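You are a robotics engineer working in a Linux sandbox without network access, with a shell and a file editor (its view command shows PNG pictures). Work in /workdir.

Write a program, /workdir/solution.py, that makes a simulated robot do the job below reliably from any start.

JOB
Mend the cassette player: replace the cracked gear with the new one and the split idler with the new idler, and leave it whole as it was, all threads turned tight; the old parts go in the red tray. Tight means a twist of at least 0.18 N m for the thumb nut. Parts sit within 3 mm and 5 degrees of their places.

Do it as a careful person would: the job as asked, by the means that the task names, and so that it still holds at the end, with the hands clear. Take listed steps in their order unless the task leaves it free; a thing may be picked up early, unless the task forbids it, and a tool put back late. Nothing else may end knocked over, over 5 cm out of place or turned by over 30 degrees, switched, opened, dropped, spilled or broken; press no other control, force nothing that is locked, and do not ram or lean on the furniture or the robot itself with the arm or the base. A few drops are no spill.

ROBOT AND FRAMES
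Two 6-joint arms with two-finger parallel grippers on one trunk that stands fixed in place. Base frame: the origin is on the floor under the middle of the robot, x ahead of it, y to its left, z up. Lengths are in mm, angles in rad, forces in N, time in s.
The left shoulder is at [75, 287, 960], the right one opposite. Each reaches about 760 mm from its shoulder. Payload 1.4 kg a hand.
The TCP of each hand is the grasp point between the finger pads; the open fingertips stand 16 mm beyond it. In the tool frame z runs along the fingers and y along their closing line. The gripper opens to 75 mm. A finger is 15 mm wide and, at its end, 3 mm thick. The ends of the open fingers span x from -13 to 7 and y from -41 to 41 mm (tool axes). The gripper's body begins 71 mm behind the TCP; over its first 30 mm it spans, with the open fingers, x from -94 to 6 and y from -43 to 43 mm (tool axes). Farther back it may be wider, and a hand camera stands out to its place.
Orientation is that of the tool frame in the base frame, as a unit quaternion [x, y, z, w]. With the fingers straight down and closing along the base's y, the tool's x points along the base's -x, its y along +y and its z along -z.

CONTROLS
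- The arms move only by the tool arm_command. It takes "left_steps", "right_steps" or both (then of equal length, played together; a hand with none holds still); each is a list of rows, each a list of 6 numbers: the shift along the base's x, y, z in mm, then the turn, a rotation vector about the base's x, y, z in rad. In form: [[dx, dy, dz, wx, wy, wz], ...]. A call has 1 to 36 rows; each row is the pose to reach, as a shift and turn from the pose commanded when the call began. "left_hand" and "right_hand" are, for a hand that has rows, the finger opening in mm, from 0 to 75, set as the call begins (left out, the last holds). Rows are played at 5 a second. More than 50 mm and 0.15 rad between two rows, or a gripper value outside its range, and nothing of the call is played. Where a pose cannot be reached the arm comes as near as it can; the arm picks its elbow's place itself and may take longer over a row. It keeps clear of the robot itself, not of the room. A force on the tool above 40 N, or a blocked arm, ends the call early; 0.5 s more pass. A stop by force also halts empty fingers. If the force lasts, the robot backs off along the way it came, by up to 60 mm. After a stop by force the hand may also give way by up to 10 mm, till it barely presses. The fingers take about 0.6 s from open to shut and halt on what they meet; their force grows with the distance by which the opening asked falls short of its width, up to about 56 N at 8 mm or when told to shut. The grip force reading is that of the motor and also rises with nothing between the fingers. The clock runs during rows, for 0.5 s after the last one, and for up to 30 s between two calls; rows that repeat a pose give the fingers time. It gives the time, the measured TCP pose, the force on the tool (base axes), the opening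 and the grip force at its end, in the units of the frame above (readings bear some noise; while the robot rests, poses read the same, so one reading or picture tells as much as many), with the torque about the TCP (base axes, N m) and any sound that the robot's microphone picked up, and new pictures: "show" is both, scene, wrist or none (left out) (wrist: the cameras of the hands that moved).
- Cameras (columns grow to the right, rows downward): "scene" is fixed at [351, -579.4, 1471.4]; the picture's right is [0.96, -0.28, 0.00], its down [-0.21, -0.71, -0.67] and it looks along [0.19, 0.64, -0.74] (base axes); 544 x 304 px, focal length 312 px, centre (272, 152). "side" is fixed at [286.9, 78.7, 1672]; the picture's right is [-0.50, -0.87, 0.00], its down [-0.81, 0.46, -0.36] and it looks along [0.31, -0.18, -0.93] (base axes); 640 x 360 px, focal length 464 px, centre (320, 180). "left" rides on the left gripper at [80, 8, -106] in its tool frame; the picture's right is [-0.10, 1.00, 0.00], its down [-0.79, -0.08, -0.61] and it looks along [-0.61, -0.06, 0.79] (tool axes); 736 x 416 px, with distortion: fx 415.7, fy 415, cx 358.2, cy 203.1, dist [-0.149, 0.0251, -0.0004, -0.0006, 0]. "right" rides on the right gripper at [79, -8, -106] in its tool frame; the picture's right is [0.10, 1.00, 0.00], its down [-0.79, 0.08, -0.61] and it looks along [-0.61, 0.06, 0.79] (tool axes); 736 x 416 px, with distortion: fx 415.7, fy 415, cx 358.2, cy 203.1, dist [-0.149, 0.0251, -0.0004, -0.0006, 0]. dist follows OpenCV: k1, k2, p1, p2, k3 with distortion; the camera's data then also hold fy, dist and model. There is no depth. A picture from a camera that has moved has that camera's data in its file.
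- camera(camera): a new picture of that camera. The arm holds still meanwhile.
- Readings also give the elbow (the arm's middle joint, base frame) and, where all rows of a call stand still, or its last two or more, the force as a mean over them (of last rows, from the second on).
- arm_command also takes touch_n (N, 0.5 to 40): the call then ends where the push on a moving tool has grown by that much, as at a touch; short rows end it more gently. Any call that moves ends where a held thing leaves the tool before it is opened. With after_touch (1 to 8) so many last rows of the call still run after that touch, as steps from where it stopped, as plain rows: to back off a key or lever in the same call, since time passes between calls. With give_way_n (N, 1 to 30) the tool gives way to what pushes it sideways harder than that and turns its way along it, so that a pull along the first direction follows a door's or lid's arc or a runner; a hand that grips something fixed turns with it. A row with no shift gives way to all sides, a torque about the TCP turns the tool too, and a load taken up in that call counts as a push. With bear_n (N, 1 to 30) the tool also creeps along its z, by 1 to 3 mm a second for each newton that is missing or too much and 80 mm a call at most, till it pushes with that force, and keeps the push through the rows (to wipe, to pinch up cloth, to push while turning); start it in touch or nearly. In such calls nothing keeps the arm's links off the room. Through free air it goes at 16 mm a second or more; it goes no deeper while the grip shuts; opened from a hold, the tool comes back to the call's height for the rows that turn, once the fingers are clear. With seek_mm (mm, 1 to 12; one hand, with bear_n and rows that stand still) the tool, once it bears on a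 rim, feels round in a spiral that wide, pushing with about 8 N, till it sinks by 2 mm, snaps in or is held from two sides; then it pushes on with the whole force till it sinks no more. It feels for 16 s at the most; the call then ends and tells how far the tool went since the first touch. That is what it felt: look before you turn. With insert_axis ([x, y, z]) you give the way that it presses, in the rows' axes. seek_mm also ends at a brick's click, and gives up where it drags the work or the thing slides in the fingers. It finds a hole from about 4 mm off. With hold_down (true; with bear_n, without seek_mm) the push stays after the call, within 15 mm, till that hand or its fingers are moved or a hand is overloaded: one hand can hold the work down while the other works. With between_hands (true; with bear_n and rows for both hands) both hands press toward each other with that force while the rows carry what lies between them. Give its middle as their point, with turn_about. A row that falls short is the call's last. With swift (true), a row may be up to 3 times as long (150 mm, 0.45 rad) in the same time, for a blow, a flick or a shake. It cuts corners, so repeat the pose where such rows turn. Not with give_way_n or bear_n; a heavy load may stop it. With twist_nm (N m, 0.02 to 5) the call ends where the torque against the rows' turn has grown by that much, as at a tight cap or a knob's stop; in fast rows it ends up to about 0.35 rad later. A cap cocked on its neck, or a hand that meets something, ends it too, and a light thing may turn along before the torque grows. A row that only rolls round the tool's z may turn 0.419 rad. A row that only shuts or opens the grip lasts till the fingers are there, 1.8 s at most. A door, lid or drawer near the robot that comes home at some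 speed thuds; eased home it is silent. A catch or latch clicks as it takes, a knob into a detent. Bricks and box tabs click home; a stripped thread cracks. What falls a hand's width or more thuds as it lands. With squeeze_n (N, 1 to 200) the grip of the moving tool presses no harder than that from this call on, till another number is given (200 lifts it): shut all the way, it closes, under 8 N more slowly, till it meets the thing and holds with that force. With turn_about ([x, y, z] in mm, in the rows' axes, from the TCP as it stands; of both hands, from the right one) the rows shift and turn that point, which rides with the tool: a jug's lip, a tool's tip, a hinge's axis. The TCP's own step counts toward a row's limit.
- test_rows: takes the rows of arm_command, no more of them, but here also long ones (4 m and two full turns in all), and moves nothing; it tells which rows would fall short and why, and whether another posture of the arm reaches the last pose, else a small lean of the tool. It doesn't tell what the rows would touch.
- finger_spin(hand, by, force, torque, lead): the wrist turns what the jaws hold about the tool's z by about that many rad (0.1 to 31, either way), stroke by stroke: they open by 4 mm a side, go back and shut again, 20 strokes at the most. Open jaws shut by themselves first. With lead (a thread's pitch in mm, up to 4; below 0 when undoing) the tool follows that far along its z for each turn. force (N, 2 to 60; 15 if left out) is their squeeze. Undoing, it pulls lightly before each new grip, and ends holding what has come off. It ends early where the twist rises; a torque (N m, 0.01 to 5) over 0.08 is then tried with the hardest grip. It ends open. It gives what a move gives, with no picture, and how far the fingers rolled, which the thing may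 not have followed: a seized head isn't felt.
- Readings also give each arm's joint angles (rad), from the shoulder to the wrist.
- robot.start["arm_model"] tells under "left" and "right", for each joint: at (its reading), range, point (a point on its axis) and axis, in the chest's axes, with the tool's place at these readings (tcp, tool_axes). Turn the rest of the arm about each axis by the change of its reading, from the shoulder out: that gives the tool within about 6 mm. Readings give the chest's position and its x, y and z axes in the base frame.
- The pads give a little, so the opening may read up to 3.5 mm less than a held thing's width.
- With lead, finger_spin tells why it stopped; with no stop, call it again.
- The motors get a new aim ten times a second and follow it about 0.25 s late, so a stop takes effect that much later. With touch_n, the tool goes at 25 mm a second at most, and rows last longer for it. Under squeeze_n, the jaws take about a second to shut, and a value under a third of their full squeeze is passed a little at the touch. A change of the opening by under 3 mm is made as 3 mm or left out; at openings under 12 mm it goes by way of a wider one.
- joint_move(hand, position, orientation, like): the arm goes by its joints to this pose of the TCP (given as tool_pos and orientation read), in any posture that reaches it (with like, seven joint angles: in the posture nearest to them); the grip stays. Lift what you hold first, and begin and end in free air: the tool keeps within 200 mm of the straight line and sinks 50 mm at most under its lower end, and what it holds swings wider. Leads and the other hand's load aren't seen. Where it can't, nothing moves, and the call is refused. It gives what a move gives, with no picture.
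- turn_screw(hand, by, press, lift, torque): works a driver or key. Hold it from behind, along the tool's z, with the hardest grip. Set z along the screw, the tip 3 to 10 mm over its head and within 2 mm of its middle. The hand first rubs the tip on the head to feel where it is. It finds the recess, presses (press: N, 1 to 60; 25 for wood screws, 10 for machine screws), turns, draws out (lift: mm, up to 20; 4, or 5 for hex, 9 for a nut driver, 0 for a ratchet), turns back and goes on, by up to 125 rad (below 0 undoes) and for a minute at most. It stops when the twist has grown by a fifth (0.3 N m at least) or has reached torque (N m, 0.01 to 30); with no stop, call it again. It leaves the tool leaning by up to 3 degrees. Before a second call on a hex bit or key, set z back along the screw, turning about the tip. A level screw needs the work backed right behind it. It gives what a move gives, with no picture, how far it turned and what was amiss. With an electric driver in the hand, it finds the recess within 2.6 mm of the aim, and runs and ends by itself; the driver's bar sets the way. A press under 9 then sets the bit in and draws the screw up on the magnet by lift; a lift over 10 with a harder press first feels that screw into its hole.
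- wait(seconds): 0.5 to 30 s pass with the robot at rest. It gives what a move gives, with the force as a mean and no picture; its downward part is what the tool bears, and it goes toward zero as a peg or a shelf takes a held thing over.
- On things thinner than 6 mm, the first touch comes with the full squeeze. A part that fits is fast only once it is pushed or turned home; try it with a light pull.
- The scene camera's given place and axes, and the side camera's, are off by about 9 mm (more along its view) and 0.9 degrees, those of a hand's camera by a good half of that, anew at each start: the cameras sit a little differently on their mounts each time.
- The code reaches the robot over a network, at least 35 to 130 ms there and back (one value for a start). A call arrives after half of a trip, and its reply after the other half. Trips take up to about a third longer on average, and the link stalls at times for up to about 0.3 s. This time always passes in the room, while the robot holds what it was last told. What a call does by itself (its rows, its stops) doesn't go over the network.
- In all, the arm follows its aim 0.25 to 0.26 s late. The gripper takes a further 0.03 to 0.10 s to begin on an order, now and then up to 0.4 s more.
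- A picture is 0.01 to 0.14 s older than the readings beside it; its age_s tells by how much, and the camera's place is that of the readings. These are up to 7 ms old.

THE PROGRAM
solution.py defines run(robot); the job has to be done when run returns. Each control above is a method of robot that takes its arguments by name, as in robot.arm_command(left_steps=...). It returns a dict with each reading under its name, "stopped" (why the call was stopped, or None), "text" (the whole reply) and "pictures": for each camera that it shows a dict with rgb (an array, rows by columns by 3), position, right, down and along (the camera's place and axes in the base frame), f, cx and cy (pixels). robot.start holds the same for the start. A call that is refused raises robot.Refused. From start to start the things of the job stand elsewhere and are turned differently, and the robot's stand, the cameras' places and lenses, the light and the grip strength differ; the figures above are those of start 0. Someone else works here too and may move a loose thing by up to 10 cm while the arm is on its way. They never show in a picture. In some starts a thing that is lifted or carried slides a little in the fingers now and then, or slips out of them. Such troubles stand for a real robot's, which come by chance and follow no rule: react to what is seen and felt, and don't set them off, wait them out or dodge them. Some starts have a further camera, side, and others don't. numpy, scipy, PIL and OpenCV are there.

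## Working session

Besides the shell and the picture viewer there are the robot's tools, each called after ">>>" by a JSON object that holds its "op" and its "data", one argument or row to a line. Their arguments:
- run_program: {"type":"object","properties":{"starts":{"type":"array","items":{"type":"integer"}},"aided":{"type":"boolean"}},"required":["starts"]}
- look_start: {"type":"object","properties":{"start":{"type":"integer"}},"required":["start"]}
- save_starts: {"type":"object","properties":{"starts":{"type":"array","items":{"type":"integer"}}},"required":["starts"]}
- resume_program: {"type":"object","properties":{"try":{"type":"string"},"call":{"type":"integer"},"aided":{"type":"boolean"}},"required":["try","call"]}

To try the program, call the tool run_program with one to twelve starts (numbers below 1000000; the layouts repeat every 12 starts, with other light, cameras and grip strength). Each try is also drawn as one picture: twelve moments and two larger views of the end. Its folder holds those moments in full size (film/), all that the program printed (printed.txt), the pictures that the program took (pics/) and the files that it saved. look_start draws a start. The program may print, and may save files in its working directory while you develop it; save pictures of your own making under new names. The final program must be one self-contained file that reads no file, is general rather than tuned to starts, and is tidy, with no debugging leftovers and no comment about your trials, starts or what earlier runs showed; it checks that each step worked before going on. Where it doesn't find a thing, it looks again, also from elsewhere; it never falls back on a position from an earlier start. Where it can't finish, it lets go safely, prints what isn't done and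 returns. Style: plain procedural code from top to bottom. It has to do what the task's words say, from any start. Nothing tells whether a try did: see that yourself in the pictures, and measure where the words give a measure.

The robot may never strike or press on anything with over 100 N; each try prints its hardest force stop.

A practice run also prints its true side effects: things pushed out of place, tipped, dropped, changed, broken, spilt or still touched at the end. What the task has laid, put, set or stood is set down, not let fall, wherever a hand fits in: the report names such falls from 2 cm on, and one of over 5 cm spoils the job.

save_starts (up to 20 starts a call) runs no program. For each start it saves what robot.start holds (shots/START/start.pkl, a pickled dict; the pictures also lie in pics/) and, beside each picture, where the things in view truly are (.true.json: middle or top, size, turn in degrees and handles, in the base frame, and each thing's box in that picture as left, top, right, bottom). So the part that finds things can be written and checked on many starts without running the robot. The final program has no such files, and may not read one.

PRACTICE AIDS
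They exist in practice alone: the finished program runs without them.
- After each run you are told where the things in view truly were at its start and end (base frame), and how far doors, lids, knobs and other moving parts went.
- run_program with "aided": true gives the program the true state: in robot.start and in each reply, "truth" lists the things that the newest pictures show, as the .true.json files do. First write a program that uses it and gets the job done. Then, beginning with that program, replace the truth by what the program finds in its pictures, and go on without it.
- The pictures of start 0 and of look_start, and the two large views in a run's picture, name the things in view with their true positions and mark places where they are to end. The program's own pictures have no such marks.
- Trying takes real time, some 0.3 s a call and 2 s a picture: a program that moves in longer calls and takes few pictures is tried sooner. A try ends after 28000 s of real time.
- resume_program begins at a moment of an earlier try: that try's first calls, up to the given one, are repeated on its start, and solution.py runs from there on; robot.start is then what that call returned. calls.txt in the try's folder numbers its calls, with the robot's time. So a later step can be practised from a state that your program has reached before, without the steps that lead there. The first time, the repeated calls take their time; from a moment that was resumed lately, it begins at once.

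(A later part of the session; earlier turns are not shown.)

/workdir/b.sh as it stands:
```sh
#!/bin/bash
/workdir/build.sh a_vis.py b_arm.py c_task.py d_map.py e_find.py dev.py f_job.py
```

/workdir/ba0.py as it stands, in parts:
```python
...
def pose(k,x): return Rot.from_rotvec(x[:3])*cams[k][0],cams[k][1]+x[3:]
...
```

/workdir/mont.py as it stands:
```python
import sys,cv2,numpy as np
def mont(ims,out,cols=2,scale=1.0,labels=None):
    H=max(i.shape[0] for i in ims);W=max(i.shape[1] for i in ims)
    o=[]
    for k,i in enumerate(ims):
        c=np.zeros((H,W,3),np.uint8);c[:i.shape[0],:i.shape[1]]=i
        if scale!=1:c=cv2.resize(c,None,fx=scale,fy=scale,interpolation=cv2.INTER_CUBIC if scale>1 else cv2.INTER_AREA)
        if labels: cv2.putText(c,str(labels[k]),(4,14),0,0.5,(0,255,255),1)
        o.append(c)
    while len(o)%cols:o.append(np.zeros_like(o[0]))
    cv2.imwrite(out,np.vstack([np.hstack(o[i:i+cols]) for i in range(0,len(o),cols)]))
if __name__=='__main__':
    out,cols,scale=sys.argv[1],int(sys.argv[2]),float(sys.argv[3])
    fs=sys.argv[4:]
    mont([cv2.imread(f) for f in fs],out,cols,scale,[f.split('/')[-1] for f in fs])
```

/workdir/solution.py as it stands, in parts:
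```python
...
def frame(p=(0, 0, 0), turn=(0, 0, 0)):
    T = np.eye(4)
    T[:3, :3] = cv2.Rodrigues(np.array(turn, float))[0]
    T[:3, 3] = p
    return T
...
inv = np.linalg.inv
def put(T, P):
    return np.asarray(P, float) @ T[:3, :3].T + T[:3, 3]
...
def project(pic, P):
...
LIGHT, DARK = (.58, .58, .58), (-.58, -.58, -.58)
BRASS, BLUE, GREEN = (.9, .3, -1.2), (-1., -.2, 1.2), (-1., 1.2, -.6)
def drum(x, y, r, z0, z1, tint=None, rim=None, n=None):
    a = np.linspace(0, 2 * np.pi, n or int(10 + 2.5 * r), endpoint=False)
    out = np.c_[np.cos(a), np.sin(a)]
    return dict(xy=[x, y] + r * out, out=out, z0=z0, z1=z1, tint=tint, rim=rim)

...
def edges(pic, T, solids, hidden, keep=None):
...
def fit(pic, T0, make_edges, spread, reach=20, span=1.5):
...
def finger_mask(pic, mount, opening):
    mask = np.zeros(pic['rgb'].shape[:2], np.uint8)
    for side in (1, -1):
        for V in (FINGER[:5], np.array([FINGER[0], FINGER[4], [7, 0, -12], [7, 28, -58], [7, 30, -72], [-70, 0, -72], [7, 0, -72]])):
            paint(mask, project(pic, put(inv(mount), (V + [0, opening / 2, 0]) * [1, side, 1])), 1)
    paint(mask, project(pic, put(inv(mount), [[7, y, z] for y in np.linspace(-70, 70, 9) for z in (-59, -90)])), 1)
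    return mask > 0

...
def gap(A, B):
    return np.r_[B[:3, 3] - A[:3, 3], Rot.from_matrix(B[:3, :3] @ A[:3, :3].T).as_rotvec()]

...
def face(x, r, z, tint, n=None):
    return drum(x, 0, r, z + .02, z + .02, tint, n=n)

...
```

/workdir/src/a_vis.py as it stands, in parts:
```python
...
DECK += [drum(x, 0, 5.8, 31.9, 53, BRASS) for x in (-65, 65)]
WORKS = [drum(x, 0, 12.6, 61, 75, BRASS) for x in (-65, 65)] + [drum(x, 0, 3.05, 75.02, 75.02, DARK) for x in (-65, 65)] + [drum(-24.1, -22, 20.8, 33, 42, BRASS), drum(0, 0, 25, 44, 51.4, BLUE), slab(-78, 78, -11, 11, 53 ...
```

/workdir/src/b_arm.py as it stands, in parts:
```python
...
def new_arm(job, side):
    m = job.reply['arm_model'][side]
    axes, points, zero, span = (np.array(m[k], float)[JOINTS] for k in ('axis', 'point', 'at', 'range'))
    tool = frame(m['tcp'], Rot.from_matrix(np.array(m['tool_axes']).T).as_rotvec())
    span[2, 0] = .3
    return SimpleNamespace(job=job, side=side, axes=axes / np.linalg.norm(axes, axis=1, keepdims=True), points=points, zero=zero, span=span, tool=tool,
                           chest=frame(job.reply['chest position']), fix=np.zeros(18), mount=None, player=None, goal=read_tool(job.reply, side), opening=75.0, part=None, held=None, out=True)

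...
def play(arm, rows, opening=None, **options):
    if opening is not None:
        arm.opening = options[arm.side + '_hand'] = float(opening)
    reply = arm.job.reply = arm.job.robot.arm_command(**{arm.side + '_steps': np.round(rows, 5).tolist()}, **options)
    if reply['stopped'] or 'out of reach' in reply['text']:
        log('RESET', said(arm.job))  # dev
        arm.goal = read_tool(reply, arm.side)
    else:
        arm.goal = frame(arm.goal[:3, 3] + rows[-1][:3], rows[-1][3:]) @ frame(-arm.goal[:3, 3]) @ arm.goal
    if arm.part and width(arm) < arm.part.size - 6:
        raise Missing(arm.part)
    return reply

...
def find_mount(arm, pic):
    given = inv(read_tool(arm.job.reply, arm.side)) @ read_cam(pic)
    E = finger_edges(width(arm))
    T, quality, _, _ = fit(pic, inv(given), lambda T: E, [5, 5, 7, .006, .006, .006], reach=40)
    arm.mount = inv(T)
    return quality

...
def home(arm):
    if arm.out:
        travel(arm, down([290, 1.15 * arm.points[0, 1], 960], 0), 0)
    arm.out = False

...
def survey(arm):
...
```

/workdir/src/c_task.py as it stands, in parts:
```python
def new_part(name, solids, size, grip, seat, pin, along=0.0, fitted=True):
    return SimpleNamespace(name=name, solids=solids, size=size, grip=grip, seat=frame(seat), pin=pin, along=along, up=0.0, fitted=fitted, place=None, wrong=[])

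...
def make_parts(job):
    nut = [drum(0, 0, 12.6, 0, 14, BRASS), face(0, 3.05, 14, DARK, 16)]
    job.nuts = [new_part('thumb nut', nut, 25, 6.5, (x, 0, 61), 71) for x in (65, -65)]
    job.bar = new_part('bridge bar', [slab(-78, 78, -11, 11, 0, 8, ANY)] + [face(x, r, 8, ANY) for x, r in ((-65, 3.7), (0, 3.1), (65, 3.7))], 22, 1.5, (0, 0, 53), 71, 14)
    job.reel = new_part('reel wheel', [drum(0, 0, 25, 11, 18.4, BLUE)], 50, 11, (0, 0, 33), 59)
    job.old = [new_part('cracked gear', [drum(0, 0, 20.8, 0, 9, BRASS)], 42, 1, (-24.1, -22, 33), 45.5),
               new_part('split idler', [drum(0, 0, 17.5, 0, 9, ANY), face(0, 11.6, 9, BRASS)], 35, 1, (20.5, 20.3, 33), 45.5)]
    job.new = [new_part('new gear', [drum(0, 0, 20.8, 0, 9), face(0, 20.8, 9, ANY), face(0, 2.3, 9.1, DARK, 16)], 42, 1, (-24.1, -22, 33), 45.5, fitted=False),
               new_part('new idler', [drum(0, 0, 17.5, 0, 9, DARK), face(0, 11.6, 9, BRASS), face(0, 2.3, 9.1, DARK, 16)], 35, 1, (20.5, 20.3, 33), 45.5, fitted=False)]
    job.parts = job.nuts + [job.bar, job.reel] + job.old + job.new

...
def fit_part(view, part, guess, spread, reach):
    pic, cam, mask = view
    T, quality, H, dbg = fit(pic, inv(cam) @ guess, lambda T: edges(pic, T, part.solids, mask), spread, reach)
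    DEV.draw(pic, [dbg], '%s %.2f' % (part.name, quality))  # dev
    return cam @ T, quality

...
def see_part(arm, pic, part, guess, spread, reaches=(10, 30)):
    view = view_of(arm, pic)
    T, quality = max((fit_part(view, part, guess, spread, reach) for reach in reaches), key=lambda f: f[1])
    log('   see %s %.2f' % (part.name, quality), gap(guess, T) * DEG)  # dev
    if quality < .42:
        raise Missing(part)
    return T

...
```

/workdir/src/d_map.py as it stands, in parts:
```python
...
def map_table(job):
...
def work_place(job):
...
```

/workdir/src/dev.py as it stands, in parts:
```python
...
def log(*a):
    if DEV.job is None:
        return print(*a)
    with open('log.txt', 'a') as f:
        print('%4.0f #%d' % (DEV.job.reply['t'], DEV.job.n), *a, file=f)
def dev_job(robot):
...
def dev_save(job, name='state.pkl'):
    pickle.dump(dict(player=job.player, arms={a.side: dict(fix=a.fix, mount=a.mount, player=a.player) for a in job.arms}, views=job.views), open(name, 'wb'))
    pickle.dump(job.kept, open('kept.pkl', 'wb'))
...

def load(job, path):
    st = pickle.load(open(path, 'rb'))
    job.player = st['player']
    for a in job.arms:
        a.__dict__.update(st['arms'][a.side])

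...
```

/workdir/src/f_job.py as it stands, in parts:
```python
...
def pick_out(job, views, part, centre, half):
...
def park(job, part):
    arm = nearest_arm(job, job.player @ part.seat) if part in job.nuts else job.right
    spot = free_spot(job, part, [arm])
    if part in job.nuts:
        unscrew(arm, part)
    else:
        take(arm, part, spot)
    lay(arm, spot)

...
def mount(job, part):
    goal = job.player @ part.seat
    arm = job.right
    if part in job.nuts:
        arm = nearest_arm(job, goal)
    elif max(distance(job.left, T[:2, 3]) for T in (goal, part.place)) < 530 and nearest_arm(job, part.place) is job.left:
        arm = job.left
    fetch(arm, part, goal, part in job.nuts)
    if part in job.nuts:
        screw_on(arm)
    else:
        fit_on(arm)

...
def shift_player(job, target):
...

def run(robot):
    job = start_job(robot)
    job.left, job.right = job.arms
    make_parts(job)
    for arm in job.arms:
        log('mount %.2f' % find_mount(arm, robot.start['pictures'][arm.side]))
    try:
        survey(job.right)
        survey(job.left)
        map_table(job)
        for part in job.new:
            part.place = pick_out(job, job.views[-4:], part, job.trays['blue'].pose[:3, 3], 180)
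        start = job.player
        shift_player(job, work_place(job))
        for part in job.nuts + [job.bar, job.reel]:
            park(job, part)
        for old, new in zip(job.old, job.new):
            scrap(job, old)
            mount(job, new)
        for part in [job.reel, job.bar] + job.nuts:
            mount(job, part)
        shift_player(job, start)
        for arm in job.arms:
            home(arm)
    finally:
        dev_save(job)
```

```bash
cd /workdir && sed -i 's/raise Missing(arm.part)/raise Missing(arm.part.name)/' src/b_arm.py && sed -i 's/raise Missing(part)/raise Missing(part.name)/' src/c_task.py && tail -n +18 runs/017_start10/log.txt | cut -c1-230 | tail -42; ls runs/017_start10/d*.jpg | tail -2; python3 mont.py v/a.png 2 1 $(ls runs/017_start10/d*.jpg | tail -4)
```

```text
  75 #14 fix [ 1.8  1.5 -0.1  1.9  1.7  1.4] [17.8 25.9  2.3] [-0.3 -0.5 -1. ] [-1.4 -0.  -0.1] [-0.1 -0.  -0.1]
  75 #38 pick out new gear 0.81 [450.5 167.3 746. ]
  75 #41 pick out new idler 0.83 [553.3 160.2 742.3]
  75 #41 spot thumb nut [ 376. -246.] yaw 0.0 room 34 cost 8 [330]
  83 #42    look 0.75 [1.  1.7 0.7 0.3 0.  0.1]
  85 #43    look 0.77 [-0.4 -0.2 -0.4  0.   0.   0.1]
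  94 #43    undo 0 rise 1.0 t94.5 tip [66.7 -1.1 68. ] z-axis [ 0.4 -0.6] yaw -166 q [0.33, 0.7, 1.51, 0.94, 1.51, -1.35] w 24.3 F [2.1, 0.8, 0.2] M [0.04, -0.28, -0.02] lead [ 1.3  1.5  5.5  0.1 -0.8  0.7]
 103 #44    look 0.75 [ 0.8 -2.1  0.3  0.   0.  -0.3]
 112 #44    undo 1 rise 1.3 t111.5 tip [65.8 -0.7 70.8] z-axis [-0.3 -1.2] yaw -166 q [0.32, 0.7, 1.49, 0.96, 1.49, -1.36] w 24.1 F [10.5, 3.2, -2.4] M [-0.14, 0.04, -0.1] lead [ 1.3 -0.8  7.  -0.6 -0.7  0.2]
 120 #45    look 0.74 [0.1 0.1 0.1 0.1 0.  0. ]
 128 #45    undo 2 rise 1.1 t128.2 tip [65.3 -1.5 70.7] z-axis [-0.3 -2.1] yaw -167 q [0.32, 0.71, 1.47, 0.99, 1.48, -1.35] w 24.3 F [1.8, 0.4, -1.8] M [0.06, -0.31, -0.02] lead [ 2.7 -1.6  8.8 -0.4 -1.4  0.7]
 137 #46    look 0.76 [-0.2 -0.2 -0.  -0.1 -0.   0.1]
 146 #46    undo 3 rise 1.5 t145.6 tip [64.5 -1.  70.8] z-axis [ 0.1 -0.3] yaw -166 q [0.33, 0.69, 1.51, 0.94, 1.5, -1.35] w 24.1 F [10.9, 4.2, -1.5] M [-0.11, 0.04, -0.11] lead [-0.6  0.4  5.2 -0.4 -0.3  0.2]
 154 #47    look 0.75 [ 0.1 -0.  -0.1  0.  -0.  -0.1]
 162 #47    undo 4 rise 0.8 t162.1 tip [63.  -1.6 71.3] z-axis [-0.2 -1.5] yaw -166 q [0.32, 0.7, 1.48, 0.98, 1.49, -1.34] w 24.1 F [4.7, 2.3, -0.7] M [0.01, -0.04, -0.04] lead [ 2.7 -2.4  8.2 -0.5 -0.9  0.4]
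 171 #48    look 0.76 [-0.2 -0.2 -0.1  0.1  0.1 -0. ]
 178 #48    undo 5 rise 1.3 t177.8 tip [64.  -1.2 71.2] z-axis [-0.7 -2.6] yaw -167 q [0.31, 0.72, 1.45, 1.0, 1.48, -1.35] w 24.4 F [7.8, 2.1, -1.6] M [-0.05, 0.02, -0.08] lead [ 1.9 -1.9  9.  -0.7 -1.1  0.7]
 186 #49    look 0.76 [ 0.1  0.6 -0.2 -0.1 -0.   0.1]
 196 #49    undo 6 rise 0.6 t195.5 tip [64.  -1.5 70.2] z-axis [-0.2 -0.9] yaw -166 q [0.32, 0.7, 1.5, 0.95, 1.49, -1.35] w 24.1 F [-4.4, -1.6, -2.1] M [0.15, -0.04, -0.07] lead [ 1.5 -2.7  7.3 -0.5 -0.7  0.3]
 204 #50    look 0.75 [-0.1 -0.   0.2 -0.1  0.  -0. ]
 213 #50    undo 7 rise 0.8 t212.7 tip [63.7 -1.3 72.3] z-axis [-0.1 -0.7] yaw -166 q [0.33, 0.69, 1.5, 0.96, 1.5, -1.35] w 24.3 F [11.5, 3.7, -0.9] M [0.06, 0.15, -0.08] lead [ 1.5 -1.4  5.5 -0.4 -0.7  0.4]
 221 #51    look 0.77 [ 0.1 -0.4 -0.2 -0.  -0.  -0.1]
 229 #51    undo 8 rise 0.7 t229.0 tip [65.4 -2.3 73.4] z-axis [-0.5 -1.5] yaw -166 q [0.32, 0.69, 1.49, 0.98, 1.49, -1.36] w 24.1 F [-7.9, -1.9, -2.8] M [0.01, -0.18, -0.09] lead [ 3.4 -2.5  8.  -0.5 -1.   0. ]
 238 #52    look 0.76 [-0.  -0.   0.  -0.  -0.1  0.1]
 248 #52    undo 9 rise 1.3 t247.8 tip [62.9 -1.4 70.7] z-axis [-0.1  0.2] yaw -166 q [0.33, 0.68, 1.52, 0.93, 1.51, -1.35] w 24.2 F [11.2, 4.2, -1.8] M [-0.09, 0.24, -0.08] lead [ 1.  -1.7  6.4 -0.4 -0.4  0.1]
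 256 #53    look 0.75 [-0.   0.1  0.2  0.1 -0.  -0. ]
 264 #53    undo 10 rise 1.1 t264.3 tip [63.3 -2.5 71.3] z-axis [-0.2 -1.3] yaw -166 q [0.33, 0.69, 1.5, 0.96, 1.49, -1.35] w 24.3 F [-3.6, -2.2, -2.8] M [0.11, -0.1, -0.11] lead [ 2.8 -1.4 10.4 -0.4 -1.   0.5]
 273 #54    look 0.75 [-0.  -0.5 -0.3 -0.2  0.  -0. ]
 281 #54    undo 11 rise 0.8 t280.7 tip [63.3 -1.4 74.5] z-axis [-0.2 -1.8] yaw -166 q [0.32, 0.7, 1.47, 0.99, 1.49, -1.35] w 24.1 F [5.6, 1.9, -1.1] M [0.14, -0.1, -0.07] lead [ 2.  -2.8  7.7 -0.1 -1.1  0.2]
 289 #55    look 0.75 [ 0.5  0.3  0.3  0.1 -0.   0.1]
 297 #55    undo 12 rise 10.8 t297.3 tip [66.2 -1.2 83.9] z-axis [ 0.1 -2.5] yaw -166 q [0.32, 0.7, 1.43, 1.04, 1.49, -1.36] w 24.4 F [0.1, 0.3, -1.8] M [0.02, 0.0, -0.02] lead [ 1.8 -0.5  5.4  0.2 -0.6  0. ]
 304 #57    see thumb nut 0.40 [ 1.5  0.5 -0.  -0.   0.5 -0. ]
runs/017_start10/d056.jpg
runs/017_start10/d057.jpg
```

View /workdir/v/a.png

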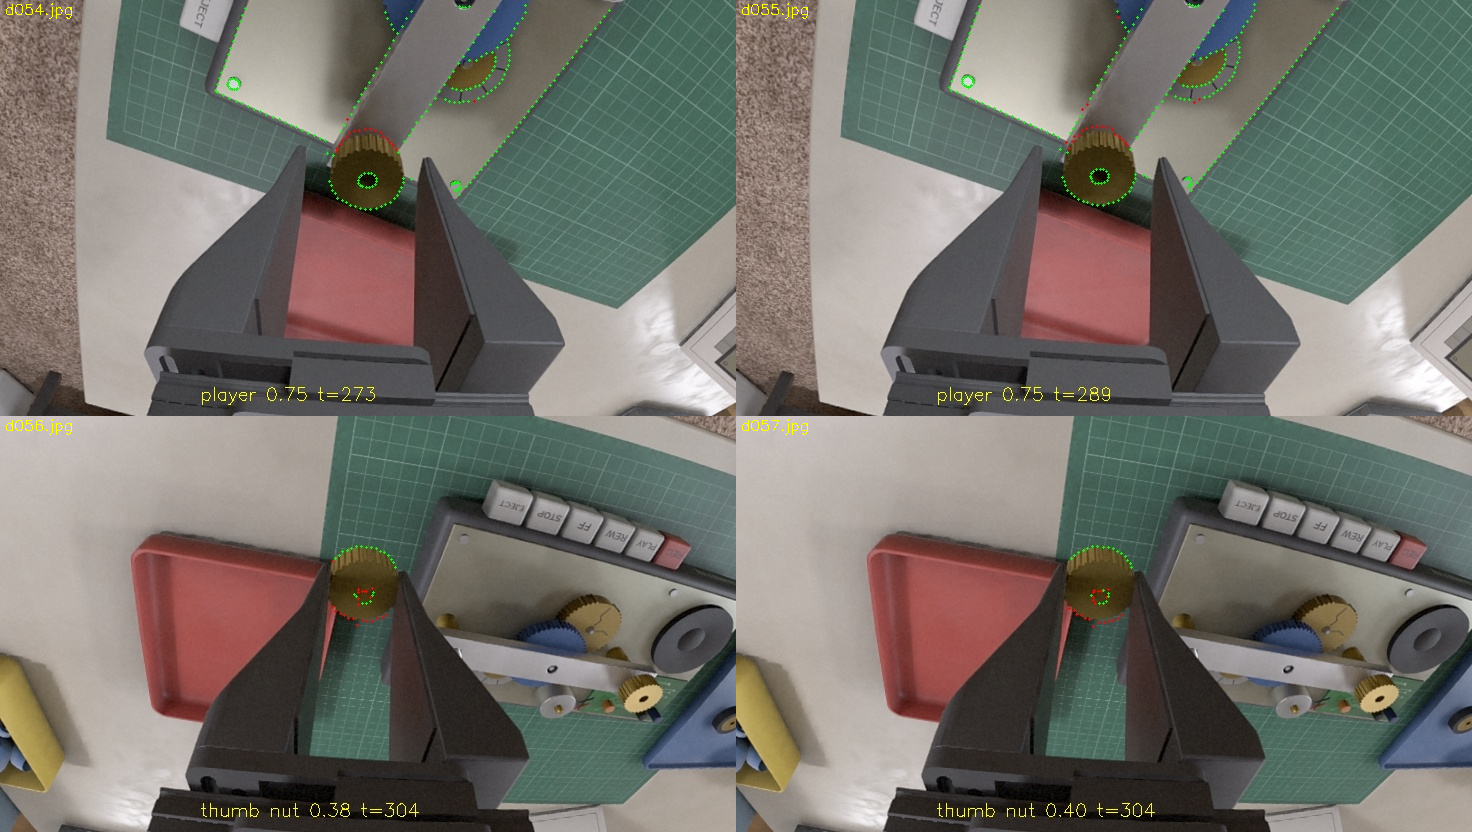

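```bash
cd /workdir && cat > kk.py <<'E'
import pickle,cv2,numpy as np
def load(run):
    k=pickle.load(open('runs/%s/kept.pkl'%run,'rb'))
    for x in k:
        x['pic']['rgb']=cv2.imdecode(x['pic']['rgb'],1)
    return k
def crop(x,P,half=60,scale=3,gamma=.6,im=None):
    from solution import project,put,inv
    uv=project(x['pic'],put(inv(x['tool']@x['mount']),P))
    if im is None:
        im=(255*(x['pic']['rgb'][:,:,::-1]/255.)**gamma).astype(np.uint8)
        im=cv2.resize(im,None,fx=scale,fy=scale,interpolation=cv2.INTER_CUBIC)
    u,v=(uv*scale).astype(int);h=half*scale
    im=cv2.copyMakeBorder(im,h,h,h,h,0)
    return im[max(v,0):max(v,0)+2*h,max(u,0):max(u,0)+2*h]
E
python3 - <<'E'
from kk import *
from solution import *
from mont import mont
k=load('017_start10');print(len(k))
ims=[crop(k[i],put(k[i]['player'],[65,0,70])) for i in (2,3,4,22,23,24,30,35)]+[crop(k[-1],put(k[-1]['tool']@k[-1]['held'],[0,0,7])),crop(k[-1],put(k[-1]['player'],[-65,0,68]),30,6)]
mont(ims,'v/a.png',5)
E
```

```text
Traceback (most recent call last):
  File "<stdin>", line 4, in <module>
TypeError: load() missing 1 required positional argument: 'path'
```

View /workdir/v/a.png

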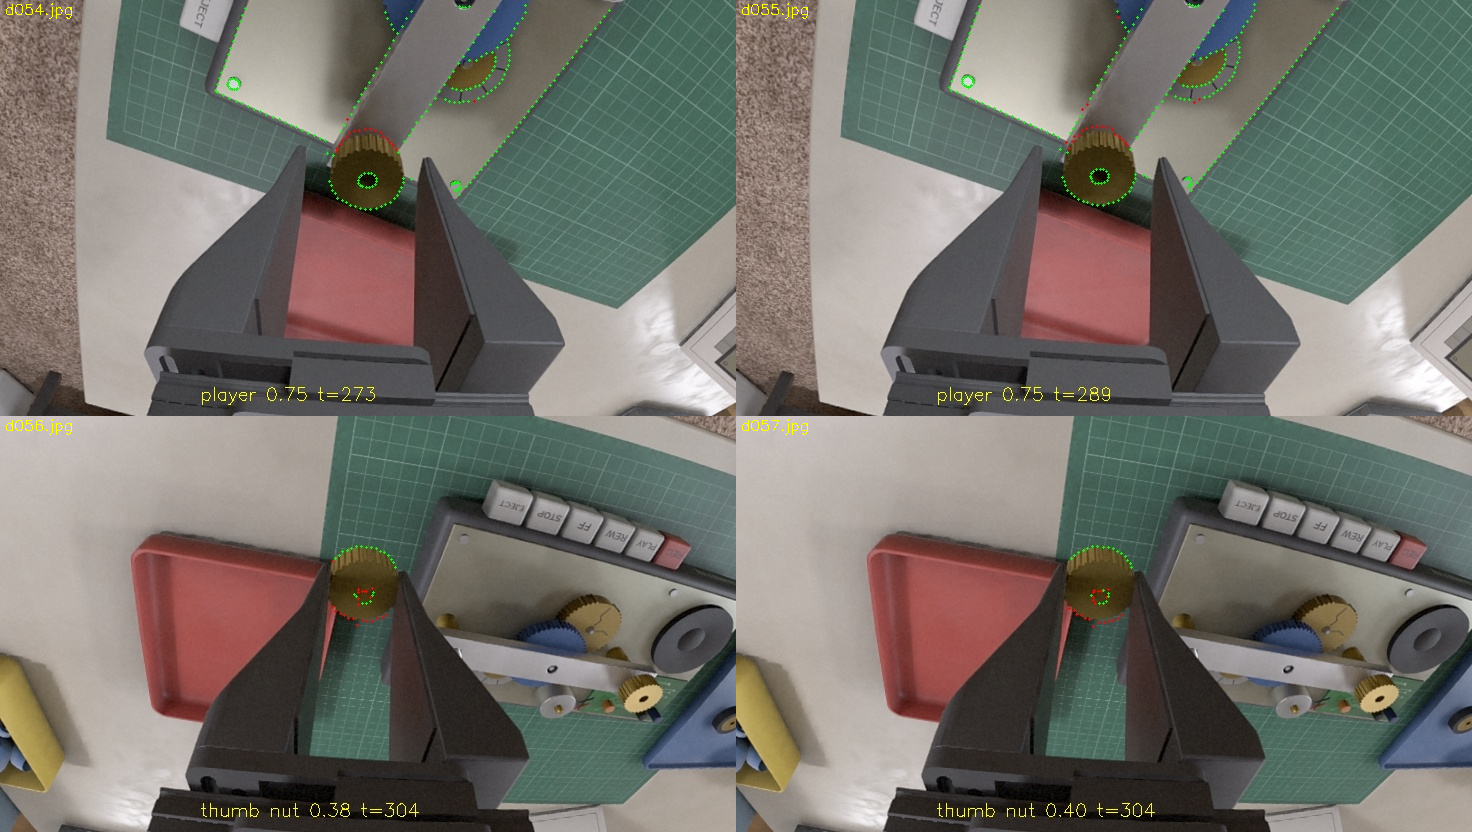

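```bash
cd /workdir && sed -i 's/def load(run)/def kept(run)/' kk.py && python3 - <<'E'
from kk import *
from solution import *
from mont import mont
k=kept('017_start10');print(len(k))
ims=[crop(k[i],put(k[i]['player'],[65,0,70]),40,4) for i in (2,3,4,22,23,24,30,35)]+[crop(k[-1],put(k[-1]['tool']@k[-1]['held'],[0,0,7]),53,3),crop(k[-1],put(k[-1]['player'],[-65,0,68]),32,5)]
mont(ims,'v/a.png',5)
E
```

```text
37Traceback (most recent call last):
  File "<stdin>", line 5, in <module>
  File "/workdir/solution.py", line 15, in put
    return np.asarray(P, float) @ T[:3, :3].T + T[:3, 3]
                                  ~^^^^^^^^
TypeError: 'NoneType' object is not subscriptable
```

View /workdir/v/a.png

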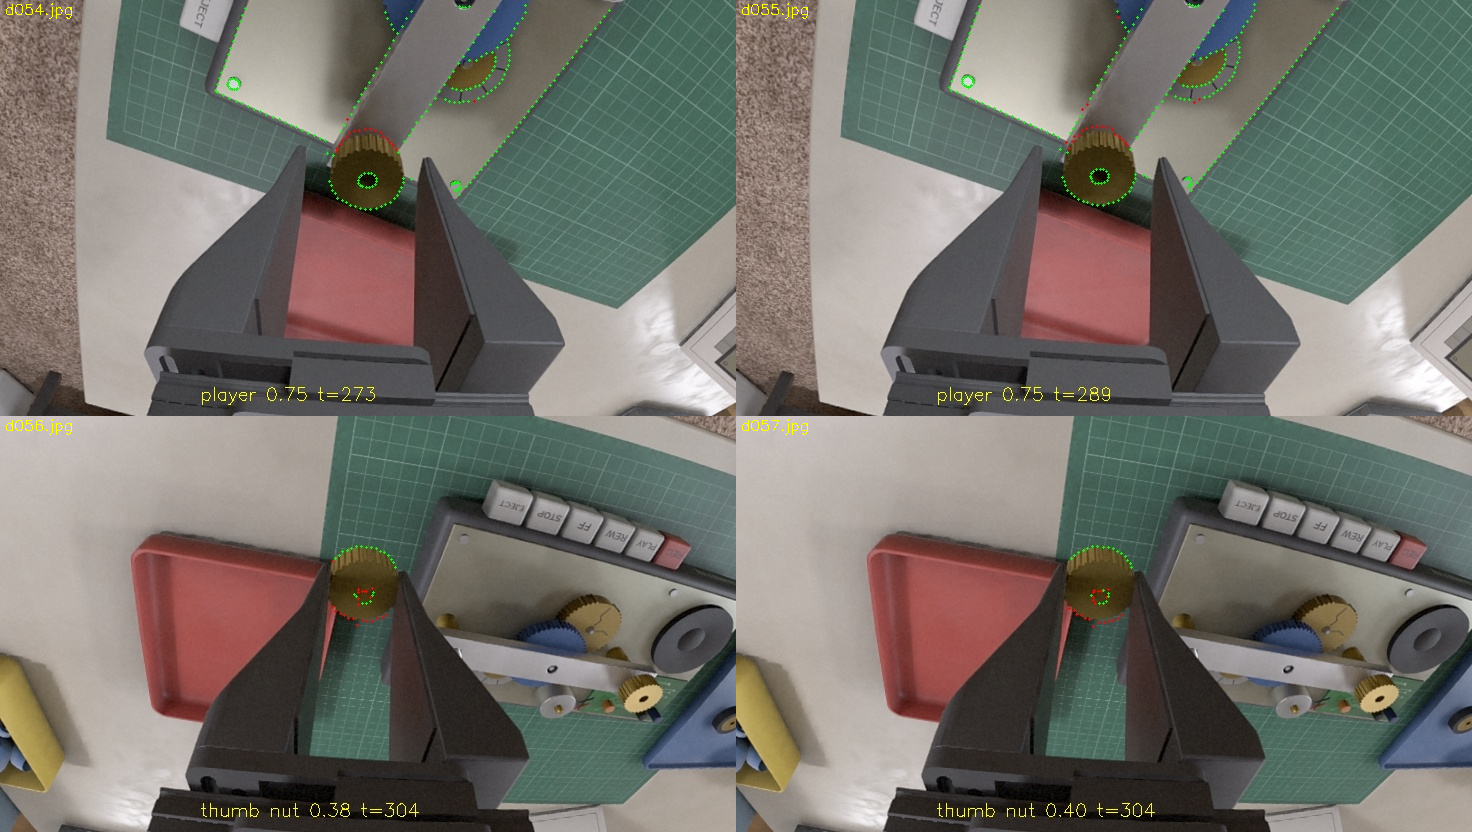

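```bash
cd /workdir && rm v/a.png && python3 - <<'E'
from kk import *
from solution import *
from mont import mont
k=kept('017_start10');print(len(k))
ims=[crop(k[i],put(k[i]['player'],[65,0,70]),50,3) for i in (22,23,30,35)]+[crop(k[-1],put(k[-1]['tool']@k[-1]['held'],[0,0,7]),50,3),crop(k[-1],put(k[-1]['player'],[-65,0,68]),30,5)]
mont(ims,'v/a.png',6)
E
```

```text
37
```

View /workdir/v/a.png

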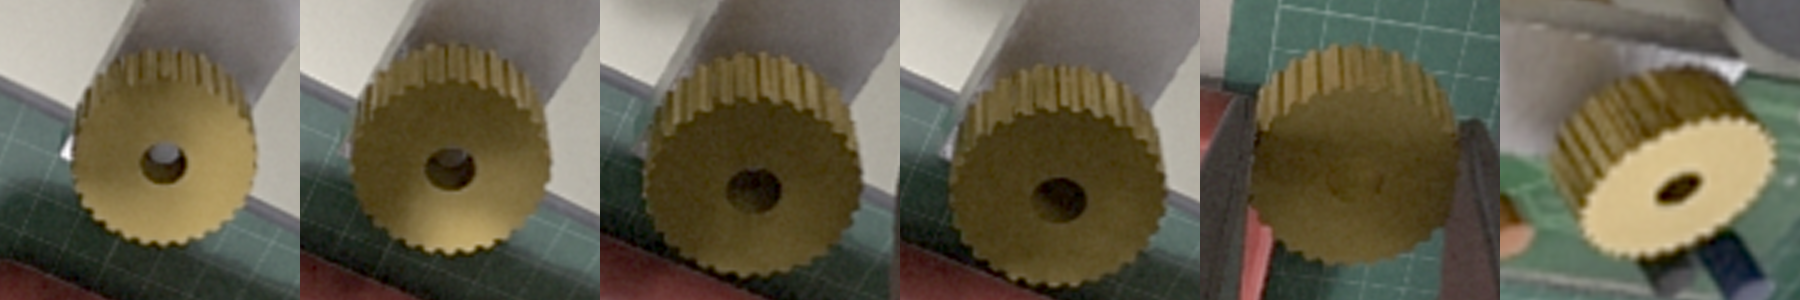

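```bash
cd /workdir && python3 - <<'E'
from kk import *
from solution import *
np.set_printoptions(precision=2)
k=kept('017_start10')
for span in (1.5,4):
 for z0 in (0,1,2,3,4):
  for r in (12.3,12.6):
    nut=[drum(0,0,r,z0,14,BRASS,n=60), face(0,3.05,14,DARK,16)]
    res=[]
    for x in k[22:36]+k[-1:]:
        cam=x['tool']@x['mount'];mask=finger_mask(x['pic'],x['mount'],x['width'])
        held=x['part'] is not None
        G=x['tool']@x['held'] if held else x['player']@frame([65,0,61+x['parts'][0][2]])
        T,q,H,d=fit(x['pic'],inv(cam)@G,lambda T:edges(x['pic'],T,nut,mask),(3,3,.1,.002,.002,.01),10,span)
        res.append([q,*gap(G,cam@T)[:2]])
    res=np.array(res)
    print(span,z0,r,res[:-1].mean(0),res[-1])
E
```

```text
1.5 0 12.3 [ 0.56  0.46 -0.84] [0.39 0.34 0.32]
1.5 0 12.6 [ 0.56  0.17 -0.28] [0.41 1.52 0.5 ]
1.5 1 12.3 [ 0.67  0.49 -0.79] [0.55 0.27 0.21]
1.5 1 12.6 [ 0.59  0.21 -0.41] [0.36 0.55 0.38]
1.5 2 12.3 [ 0.72  0.41 -0.5 ] [0.64 0.01 0.16]
1.5 2 12.6 [ 0.71  0.31 -0.53] [0.56 0.12 0.18]
1.5 3 12.3 [ 0.7   0.3  -0.19] [ 0.61 -0.31  0.14]
1.5 3 12.6 [ 0.8   0.25 -0.31] [ 0.67 -0.19  0.06]
1.5 4 12.3 [0.58 0.2  0.09] [ 0.5  -0.69  0.25]
1.5 4 12.6 [ 0.79  0.16 -0.07] [ 0.66 -0.51  0.  ]
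4 0 12.3 [ 0.55  0.39 -0.71] [0.35 0.78 0.52]
4 0 12.6 [ 0.57  0.15 -0.22] [0.38 1.54 0.44]
4 1 12.3 [ 0.67  0.49 -0.8 ] [0.53 0.3  0.25]
4 1 12.6 [ 0.6   0.16 -0.28] [0.37 0.86 0.41]
4 2 12.3 [ 0.75  0.39 -0.5 ] [0.66 0.   0.16]
4 2 12.6 [ 0.71  0.28 -0.5 ] [0.54 0.15 0.21]
4 3 12.3 [ 0.76  0.29 -0.21] [ 0.66 -0.31  0.11]
4 3 12.6 [ 0.82  0.25 -0.31] [ 0.68 -0.19  0.08]
4 4 12.3 [0.64 0.2  0.08] [ 0.56 -0.67  0.16]
4 4 12.6 [ 0.83  0.17 -0.07] [ 0.69 -0.5   0.02]
```

```bash
cd /workdir && sed -i 's/nut = \[drum(0, 0, 12.6, 0, 14, BRASS)/nut = [drum(0, 0, 12.6, 4, 14, BRASS)/; s/edges(pic, T, part.solids, mask), spread, reach)/edges(pic, T, part.solids, mask), spread, reach, 3)/' src/c_task.py && sed -i 's/drum(x, 0, 12.6, 61, 75, BRASS)/drum(x, 0, 12.6, 65, 75, BRASS)/' src/a_vis.py && ./b.sh
```

```text
(no output)
```

>>> {"op": "run_program", "data": {
  "starts": [10,11],
  "aided": true
}}

```text
start 10: the program crashed; ended at 320 s after 168 calls; force stops 0; side effects: none; picture: runs/018_start10/film.png
truly, at the start (base frame, mm): cassette player middle [461.0, -96.0, 776.0], turned -94.0 degrees; gear middle [457.0, 150.0, 748.0], turned -88.0 degrees; idler middle [558.0, 154.0, 748.0], turned -137.0 degrees; reel wheel middle [468.0, -131.0, 782.0], turned -94.0 degrees; bridge bar middle [468.0, -131.0, 797.0], turned -94.0 degrees; thumb nut middle [472.0, -66.0, 808.0], turned -94.0 degrees; thumb nut middle [463.0, -196.0, 808.0], turned -94.0 degrees; cracked gear middle [447.0, -106.0, 777.0], turned -94.0 degrees; split idler middle [487.0, -153.0, 777.0], turned -94.0 degrees; deck scrap top [526.0, -333.0, 744.0], turned -93.0 degrees; blue tray middle [521.0, 173.0, 746.0], turned -88.0 degrees; red tray middle [526.0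, -333.0, 752.0], turned -93.0 degrees
truly, at the end (base frame, mm): cassette player middle [461.0, -96.0, 776.0], turned -94.0 degrees; gear middle [457.0, 150.0, 748.0], turned -88.0 degrees; idler middle [558.0, 154.0, 748.0], turned -137.0 degrees; reel wheel middle [468.0, -131.0, 782.0], turned -94.0 degrees; bridge bar middle [468.0, -131.0, 797.0], turned -94.0 degrees; thumb nut middle [472.0, -67.0, 808.0], turned -94.0 degrees; thumb nut middle [394.0, -262.0, 747.0], turned -129.0 degrees; cracked gear middle [447.0, -106.0, 777.0], turned -94.0 degrees; split idler middle [487.0, -153.0, 777.0], turned -94.0 degrees; deck scrap top [526.0, -333.0, 744.0], turned -93.0 degrees; red tray middle [526.0, -333.0, 752.0], turned -93.0 degrees; blue tray middle [521.0, 173.0, 746.0], turned -88.0 degrees; orange t-shirt middle [641.0, 433.0, 781.0], its own corners (two of the hem, then the upper outer ends) [[640.0, 422.0, 783.0], [648.0, 426.0, 745.0], [660.0, 493.0, 745.0], [698.0, 390.0, 745.0]], the middle of its top edge [702.0, 438.0, 746.0], 17% lying open; yellow tub middle [660.0, -592.0, 762.0], turned -90.0 degrees; teal tray middle [650.0, 440.0, 746.0], turned -90.0 degrees
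Traceback (most recent call last):
  File "solution.py", line 1085, in run
    park(job, part)
    ~~~~^^^^^^^^^^^
  File "solution.py", line 1000, in park
    arm = nearest_arm(job, job.player @ part.seat) if part in job.nuts else job.right
                                                      ^^^^^^^^^^^^^^^^
ValueError: The truth value of an array with more than one element is ambiguous. Use a.any() or a.all()

start 11: the program crashed; ended at 339 s after 177 calls; force stops 0; side effects: none; picture: runs/018_start11/film.png
truly, at the start (base frame, mm): cassette player middle [464.0, -104.0, 776.0], turned -88.0 degrees; gear middle [410.0, 160.0, 748.0], turned -96.0 degrees; idler middle [529.0, 191.0, 748.0], turned 59.0 degrees; reel wheel middle [474.0, -138.0, 782.0], turned -88.0 degrees; bridge bar middle [474.0, -138.0, 797.0], turned -88.0 degrees; thumb nut middle [471.0, -73.0, 808.0], turned -88.0 degrees; thumb nut middle [477.0, -203.0, 808.0], turned -88.0 degrees; cracked gear middle [451.0, -115.0, 777.0], turned -88.0 degrees; split idler middle [495.0, -158.0, 777.0], turned -88.0 degrees; deck scrap top [475.0, -325.0, 744.0], turned -90.0 degrees; red tray middle [475.0, -325.0, 752.0], turned -90.0 degrees; blue tray middle [476.0, 174.0, 746.0], turned -96.0 degrees
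truly, at the end (base frame, mm): cassette player middle [464.0, -104.0, 776.0], turned -88.0 degrees; gear middle [410.0, 160.0, 748.0], turned -96.0 degrees; idler middle [529.0, 191.0, 748.0], turned 59.0 degrees; reel wheel middle [474.0, -138.0, 782.0], turned -88.0 degrees; bridge bar middle [474.0, -138.0, 797.0], turned -88.0 degrees; thumb nut middle [471.0, -74.0, 808.0], turned -88.0 degrees; thumb nut middle [341.0, -138.0, 747.0], turned 60.0 degrees; cracked gear middle [451.0, -115.0, 777.0], turned -88.0 degrees; split idler middle [495.0, -158.0, 777.0], turned -88.0 degrees; deck scrap top [475.0, -325.0, 744.0], turned -90.0 degrees; red tray middle [475.0, -325.0, 752.0], turned -90.0 degrees; blue tray middle [476.0, 174.0, 746.0], turned -96.0 degrees; orange t-shirt middle [591.0, 433.0, 781.0], its own corners (two of the hem, then the upper outer ends) [[590.0, 422.0, 783.0], [598.0, 426.0, 745.0], [610.0, 493.0, 745.0], [648.0, 390.0, 745.0]], the middle of its top edge [652.0, 438.0, 746.0], 17% lying open; teal tray middle [600.0, 440.0, 746.0], turned -90.0 degrees
Traceback (most recent call last):
  File "solution.py", line 1085, in run
    park(job, part)
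    ~~~~^^^^^^^^^^^
  File "solution.py", line 1000, in park
    arm = nearest_arm(job, job.player @ part.seat) if part in job.nuts else job.right
                                                      ^^^^^^^^^^^^^^^^
ValueError: The truth value of an array with more than one element is ambiguous. Use a.any() or a.all()
```

```bash
cd /workdir && python3 - <<'E'
s=open('src/f_job.py').read()
s=s.replace("part in job.nuts:","part.threaded:").replace("if part in job.nuts else","if part.threaded else").replace("goal, part in job.nuts)","goal, part.threaded)").replace("for part.threaded","for part in job.nuts")
i=s.index('def run(robot)')
s=s[:i]+'''def prepare(job, _):
    for arm in job.arms:
        log('mount %.2f' % find_mount(arm, job.robot.start['pictures'][arm.side]))
    survey(job.right)
    survey(job.left)
    map_table(job)
    for part in job.new:
        part.place = pick_out(job, job.views[-4:], part, job.trays['blue'].pose[:3, 3], 180)
    job.start = job.player
    shift_player(job, work_place(job))

def finish(job, _):
    shift_player(job, job.start)
    for arm in job.arms:
        home(arm)

def run(robot):
    job = start_job(robot)
    steps = [(prepare, None)] + [(park, p) for p in job.nuts + [job.bar, job.reel]]
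    steps += [(scrap, job.old[0]), (mount, job.new[0]), (scrap, job.old[1]), (mount, job.new[1])]
    steps += [(mount, p) for p in [job.reel, job.bar] + job.nuts] + [(finish, None)]
    try:
        for k, (step, part) in enumerate(steps):
            if k >= job.step:
                checkpoint(job, k)
                step(job, part)
    finally:
        dev_save(job)
'''
open('src/f_job.py','w').write(s)
s=open('src/c_task.py').read()
s=s.replace("up=0.0, fitted=fitted,","threaded=name == 'thumb nut', up=0.0, fitted=fitted,")
open('src/c_task.py','w').write(s)
s=open('src/dev.py').read()
s=s[:s.index('def load(job')]+'''class Counting:
    def __init__(self, robot):
        self.robot, self.start, self.calls = robot, robot.start, 0
    def arm_command(self, **k):
        self.calls += 1
        return self.robot.arm_command(**k)

def checkpoint(job, k):
    log('=== step', k, 'call', job.robot.calls)
    job.step = k
    skip = {n: job.__dict__.pop(n) for n in ('robot', 'keep', 'draw', 'kept')}
    views = job.views
    job.views, job.calls = [], skip['robot'].calls
    pickle.dump(job, open('ck%d.pkl' % k, 'wb'))
    job.views = views
    job.__dict__.update(skip)

def start_job(robot):
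    job = dev_job(Counting(robot))
    if robot.start['t'] > 1:
        old = pickle.load(open(open('/workdir/resume.txt').read().strip(), 'rb'))
        job.__dict__.update({k: v for k, v in old.__dict__.items() if k != 'reply'})
        job.robot.calls = old.calls
        for arm in job.arms:
            arm.job = job
        fresh = SimpleNamespace()
        make_parts(fresh)
        for p, q in zip(job.parts, fresh.parts):
            p.__dict__.update({k: v for k, v in q.__dict__.items() if k not in ('up', 'fitted', 'place')})
        return job
    job.step = 0
    job.left, job.right = job.arms = [new_arm(job, s) for s in ('left', 'right')]
    make_parts(job)
    return job
'''
open('src/dev.py','w').write(s)
E
./b.sh; grep -n "in job.nuts" src/*.py; tail -12 runs/018_start10/log.txt | cut -c1-200;  tail -4 runs/018_start11/log.txt | cut -c1-200; tail -3 runs/018_start10/calls.txt | cut -c1-200
```

```text
src/f_job.py:156:    steps = [(prepare, None)] + [(park, p) for p in job.nuts + [job.bar, job.reel]]
 224 #51    look 0.80 [-0.1  0.   0.2  0.1  0.1 -0.2]
 232 #51    undo 8 rise 0.9 t232.2 tip [63.1 -1.7 72.8] z-axis [-0.5 -1.1] yaw -166 q [0.32, 0.69, 1.49, 0.97, 1.49, -1.35] w 24.2 F [5.3, 2.3, -1.3] M [0.04, 0.03, -0.08] lead [ 2.5 -2.8  8.  -0.4 -0
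 241 #52    look 0.81 [ 0.4 -0.2  0.1 -0.  -0.1  0. ]
 248 #52    undo 9 rise 0.6 t247.9 tip [64.5 -1.5 73.3] z-axis [-1.3 -2.4] yaw -167 q [0.31, 0.7, 1.47, 1.0, 1.47, -1.36] w 24.1 F [6.0, 2.4, -1.1] M [-0.03, -0.1, -0.06] lead [ 2.6 -3.3  8.1 -0.8 -1.
 257 #53    look 0.81 [-0.4  0.2 -0.2  0.  -0.1 -0. ]
 268 #53    undo 10 rise 0.6 t267.8 tip [63.5 -1.3 70.9] z-axis [-0.5 -0.2] yaw -166 q [0.33, 0.68, 1.52, 0.93, 1.5, -1.35] w 24.3 F [7.8, 2.2, -0.3] M [-0.03, 0.15, -0.06] lead [ 0.4 -3.3  7.2 -0.7 -
 276 #54    look 0.80 [-0.2  0.1  0.2 -0.   0.1  0. ]
 284 #54    undo 11 rise 0.8 t284.2 tip [65.  -0.9 71.8] z-axis [-0.4 -1.5] yaw -166 q [0.32, 0.7, 1.49, 0.97, 1.49, -1.35] w 24.1 F [-3.4, 0.2, 0.0] M [-0.11, -0.15, -0.07] lead [ 2.1 -1.2 10.  -0.2 
 293 #55    look 0.81 [ 0.5 -0.6 -0.3 -0.   0.1 -0.1]
 302 #55    undo 12 rise 7.7 t301.6 tip [64.8 -2.3 82.7] z-axis [-0.9 -1.8] yaw -166 q [0.32, 0.68, 1.47, 1.01, 1.48, -1.36] w 24.3 F [2.0, 0.5, -1.1] M [0.12, 0.0, -0.01] lead [ 3.4 -2.3  6.3 -0.6 -0
 308 #57    see thumb nut 0.68 [-0.9 -0.   0.  -0.3  0.   0. ]
 316 #57 lay thumb nut True [-0.9 -0.1 -0.2] [-1.2 -0.9 -8.9] [ 375.1 -246.1  739.8]
 312 #57    look 0.73 [-0.  -0.1  0.  -0.2  0.   0.1]
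 320 #57    undo 13 rise 10.8 t320.4 tip [66.  -1.4 85.1] z-axis [-0.7 -0.9] yaw -173 q [0.32, 0.66, 1.48, 0.95, 1.54, -1.43] w 24.1 F [-5.2, -1.4, -1.5] M [0.05, -0.07, -0.02] lead [ 2.3  0.5  6.2  0
 327 #59    see thumb nut 0.82 [ 0.2  0.2 -0.  -0.1  0.3 -0. ]
 335 #59 lay thumb nut True [ 0.9  0.1 -1.8] [-0.6  0.9 -6.6] [ 346.9 -119.9  738.2]
166 316.7 s arm_command
167 317.7 s arm_command
168 319.9 s arm_command
```

>>> {"op": "run_program", "data": {
  "starts": [10],
  "aided": true
}}

```text
start 10: the program crashed; ended at 569 s after 286 calls; force stops 0; side effects: deck nut0 is still touched; picture: runs/019_start10/film.png
truly, at the start (base frame, mm): cassette player middle [461.0, -96.0, 776.0], turned -94.0 degrees; gear middle [457.0, 150.0, 748.0], turned -88.0 degrees; idler middle [558.0, 154.0, 748.0], turned -137.0 degrees; reel wheel middle [468.0, -131.0, 782.0], turned -94.0 degrees; bridge bar middle [468.0, -131.0, 797.0], turned -94.0 degrees; thumb nut middle [472.0, -66.0, 808.0], turned -94.0 degrees; thumb nut middle [463.0, -196.0, 808.0], turned -94.0 degrees; cracked gear middle [447.0, -106.0, 777.0], turned -94.0 degrees; split idler middle [487.0, -153.0, 777.0], turned -94.0 degrees; deck scrap top [526.0, -333.0, 744.0], turned -93.0 degrees; blue tray middle [521.0, 173.0, 746.0], turned -88.0 degrees; red tray middle [526.0, -333.0, 752.0], turned -93.0 degrees
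truly, at the end (base frame, mm): cassette player middle [461.0, -96.0, 776.0], turned -94.0 degrees; gear middle [457.0, 150.0, 748.0], turned -88.0 degrees; idler middle [558.0, 154.0, 748.0], turned -137.0 degrees; reel wheel middle [468.0, -131.0, 782.0], turned -94.0 degrees; bridge bar middle [468.0, -131.0, 797.0], turned -94.0 degrees; thumb nut middle [393.0, -322.0, 843.0], turned 26.0 degrees; thumb nut middle [395.0, -263.0, 747.0], turned -126.0 degrees; cracked gear middle [448.0, -106.0, 777.0], turned -94.0 degrees; split idler middle [487.0, -153.0, 777.0], turned -94.0 degrees; deck scrap top [526.0, -333.0, 744.0], turned -93.0 degrees; red tray middle [526.0, -333.0, 752.0], turned -93.0 degrees; blue tray middle [521.0, 173.0, 746.0], turned -88.0 degrees; yellow tub middle [660.0, -592.0, 762.0], turned -90.0 degrees; orange t-shirt middle [641.0, 433.0, 781.0], its own corners (two of the hem, then the upper outer ends) [[640.0, 422.0, 783.0], [648.0, 426.0, 745.0], [660.0, 493.0, 745.0], [698.0, 390.0, 745.0]], the middle of its top edge [702.0, 438.0, 746.0], 17% lying open; teal tray middle [650.0, 440.0, 746.0], turned -90.0 degrees
Traceback (most recent call last):
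  File "solution.py", line 1115, in run
    step(job, part)
    ~~~~^^^^^^^^^^^
  File "solution.py", line 1026, in park
    lay(arm, spot)
    ~~~^^^^^^^^^^^
  File "solution.py", line 656, in lay
    see_held(arm, snap(arm))
    ~~~~~~~~^^^^^^^^^^^^^^^^
  File "solution.py", line 645, in see_held
    arm.held = inv(tool_pose(arm)) @ see_part(arm, pic, arm.part, guess, (2, 2, depth, .02, .02, .03), (6, 16))
                                     ~~~~~~~~^^^^^^^^^^^^^^^^^^^^^^^^^^^^^^^^^^^^^^^^^^^^^^^^^^^^^^^^^^^^^^^^^^
  File "solution.py", line 534, in see_part
    raise Missing(part.name)
<run_path>.Missing: thumb nut
```

```bash
cd /workdir && tail -8 runs/019_start10/log.txt | cut -c1-200; grep === runs/019_start10/log.txt; python3 mont.py v/a.png 2 1 $(ls runs/019_start10/d*.jpg | tail -3| head -2)
```

```text
 512 #71    undo 10 rise 0.5 t511.5 tip [-65.3  -2.4  71.6] z-axis [-0.4 -1.1] yaw -150 q [0.58, 0.92, 1.09, 1.14, 1.49, -1.37] w 24.1 F [-9.3, -4.2, -1.5] M [0.0, -0.04, -0.08] lead [ 2.8  1.4  9.3 -
 520 #72    look 0.79 [ 0.2  0.  -0.1  0.  -0.1 -0.1]
 528 #72    undo 11 rise 1.0 t528.1 tip [-66.6  -2.7  76.7] z-axis [-0.  -2.1] yaw -150 q [0.58, 0.94, 1.03, 1.19, 1.48, -1.37] w 24.2 F [-4.9, -3.5, -0.5] M [0.13, -0.14, -0.01] lead [ 3.1 -0.3  6.  
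 536 #73    look 0.80 [-0.2  0.3  0.   0.   0.  -0. ]
 545 #73    undo 12 rise 1.3 t545.1 tip [-64.9  -1.   75.6] z-axis [-0.  -0.6] yaw -151 q [0.58, 0.91, 1.08, 1.14, 1.5, -1.37] w 24.1 F [12.0, 8.1, 0.4] M [-0.12, 0.07, -0.04] lead [ 0.4  0.5  4.1  0.
 553 #74    look 0.79 [-0.  -0.3  0.   0.  -0.1  0. ]
 562 #74    undo 13 rise 7.7 t561.7 tip [-63.7  -1.1  83.4] z-axis [ 0.4 -1.3] yaw -151 q [0.58, 0.92, 1.04, 1.19, 1.5, -1.37] w 24.2 F [-7.8, -4.1, -2.1] M [0.03, -0.08, -0.03] lead [ 0.9  2.1  7.1  
 569 #76    see thumb nut 0.35 [ 0.2  0.   0.   0.1  0.1 -0. ]
   0 #0 === step 0 call 0
  76 #43 === step 1 call 46
 320 #59 === step 2 call 165
```

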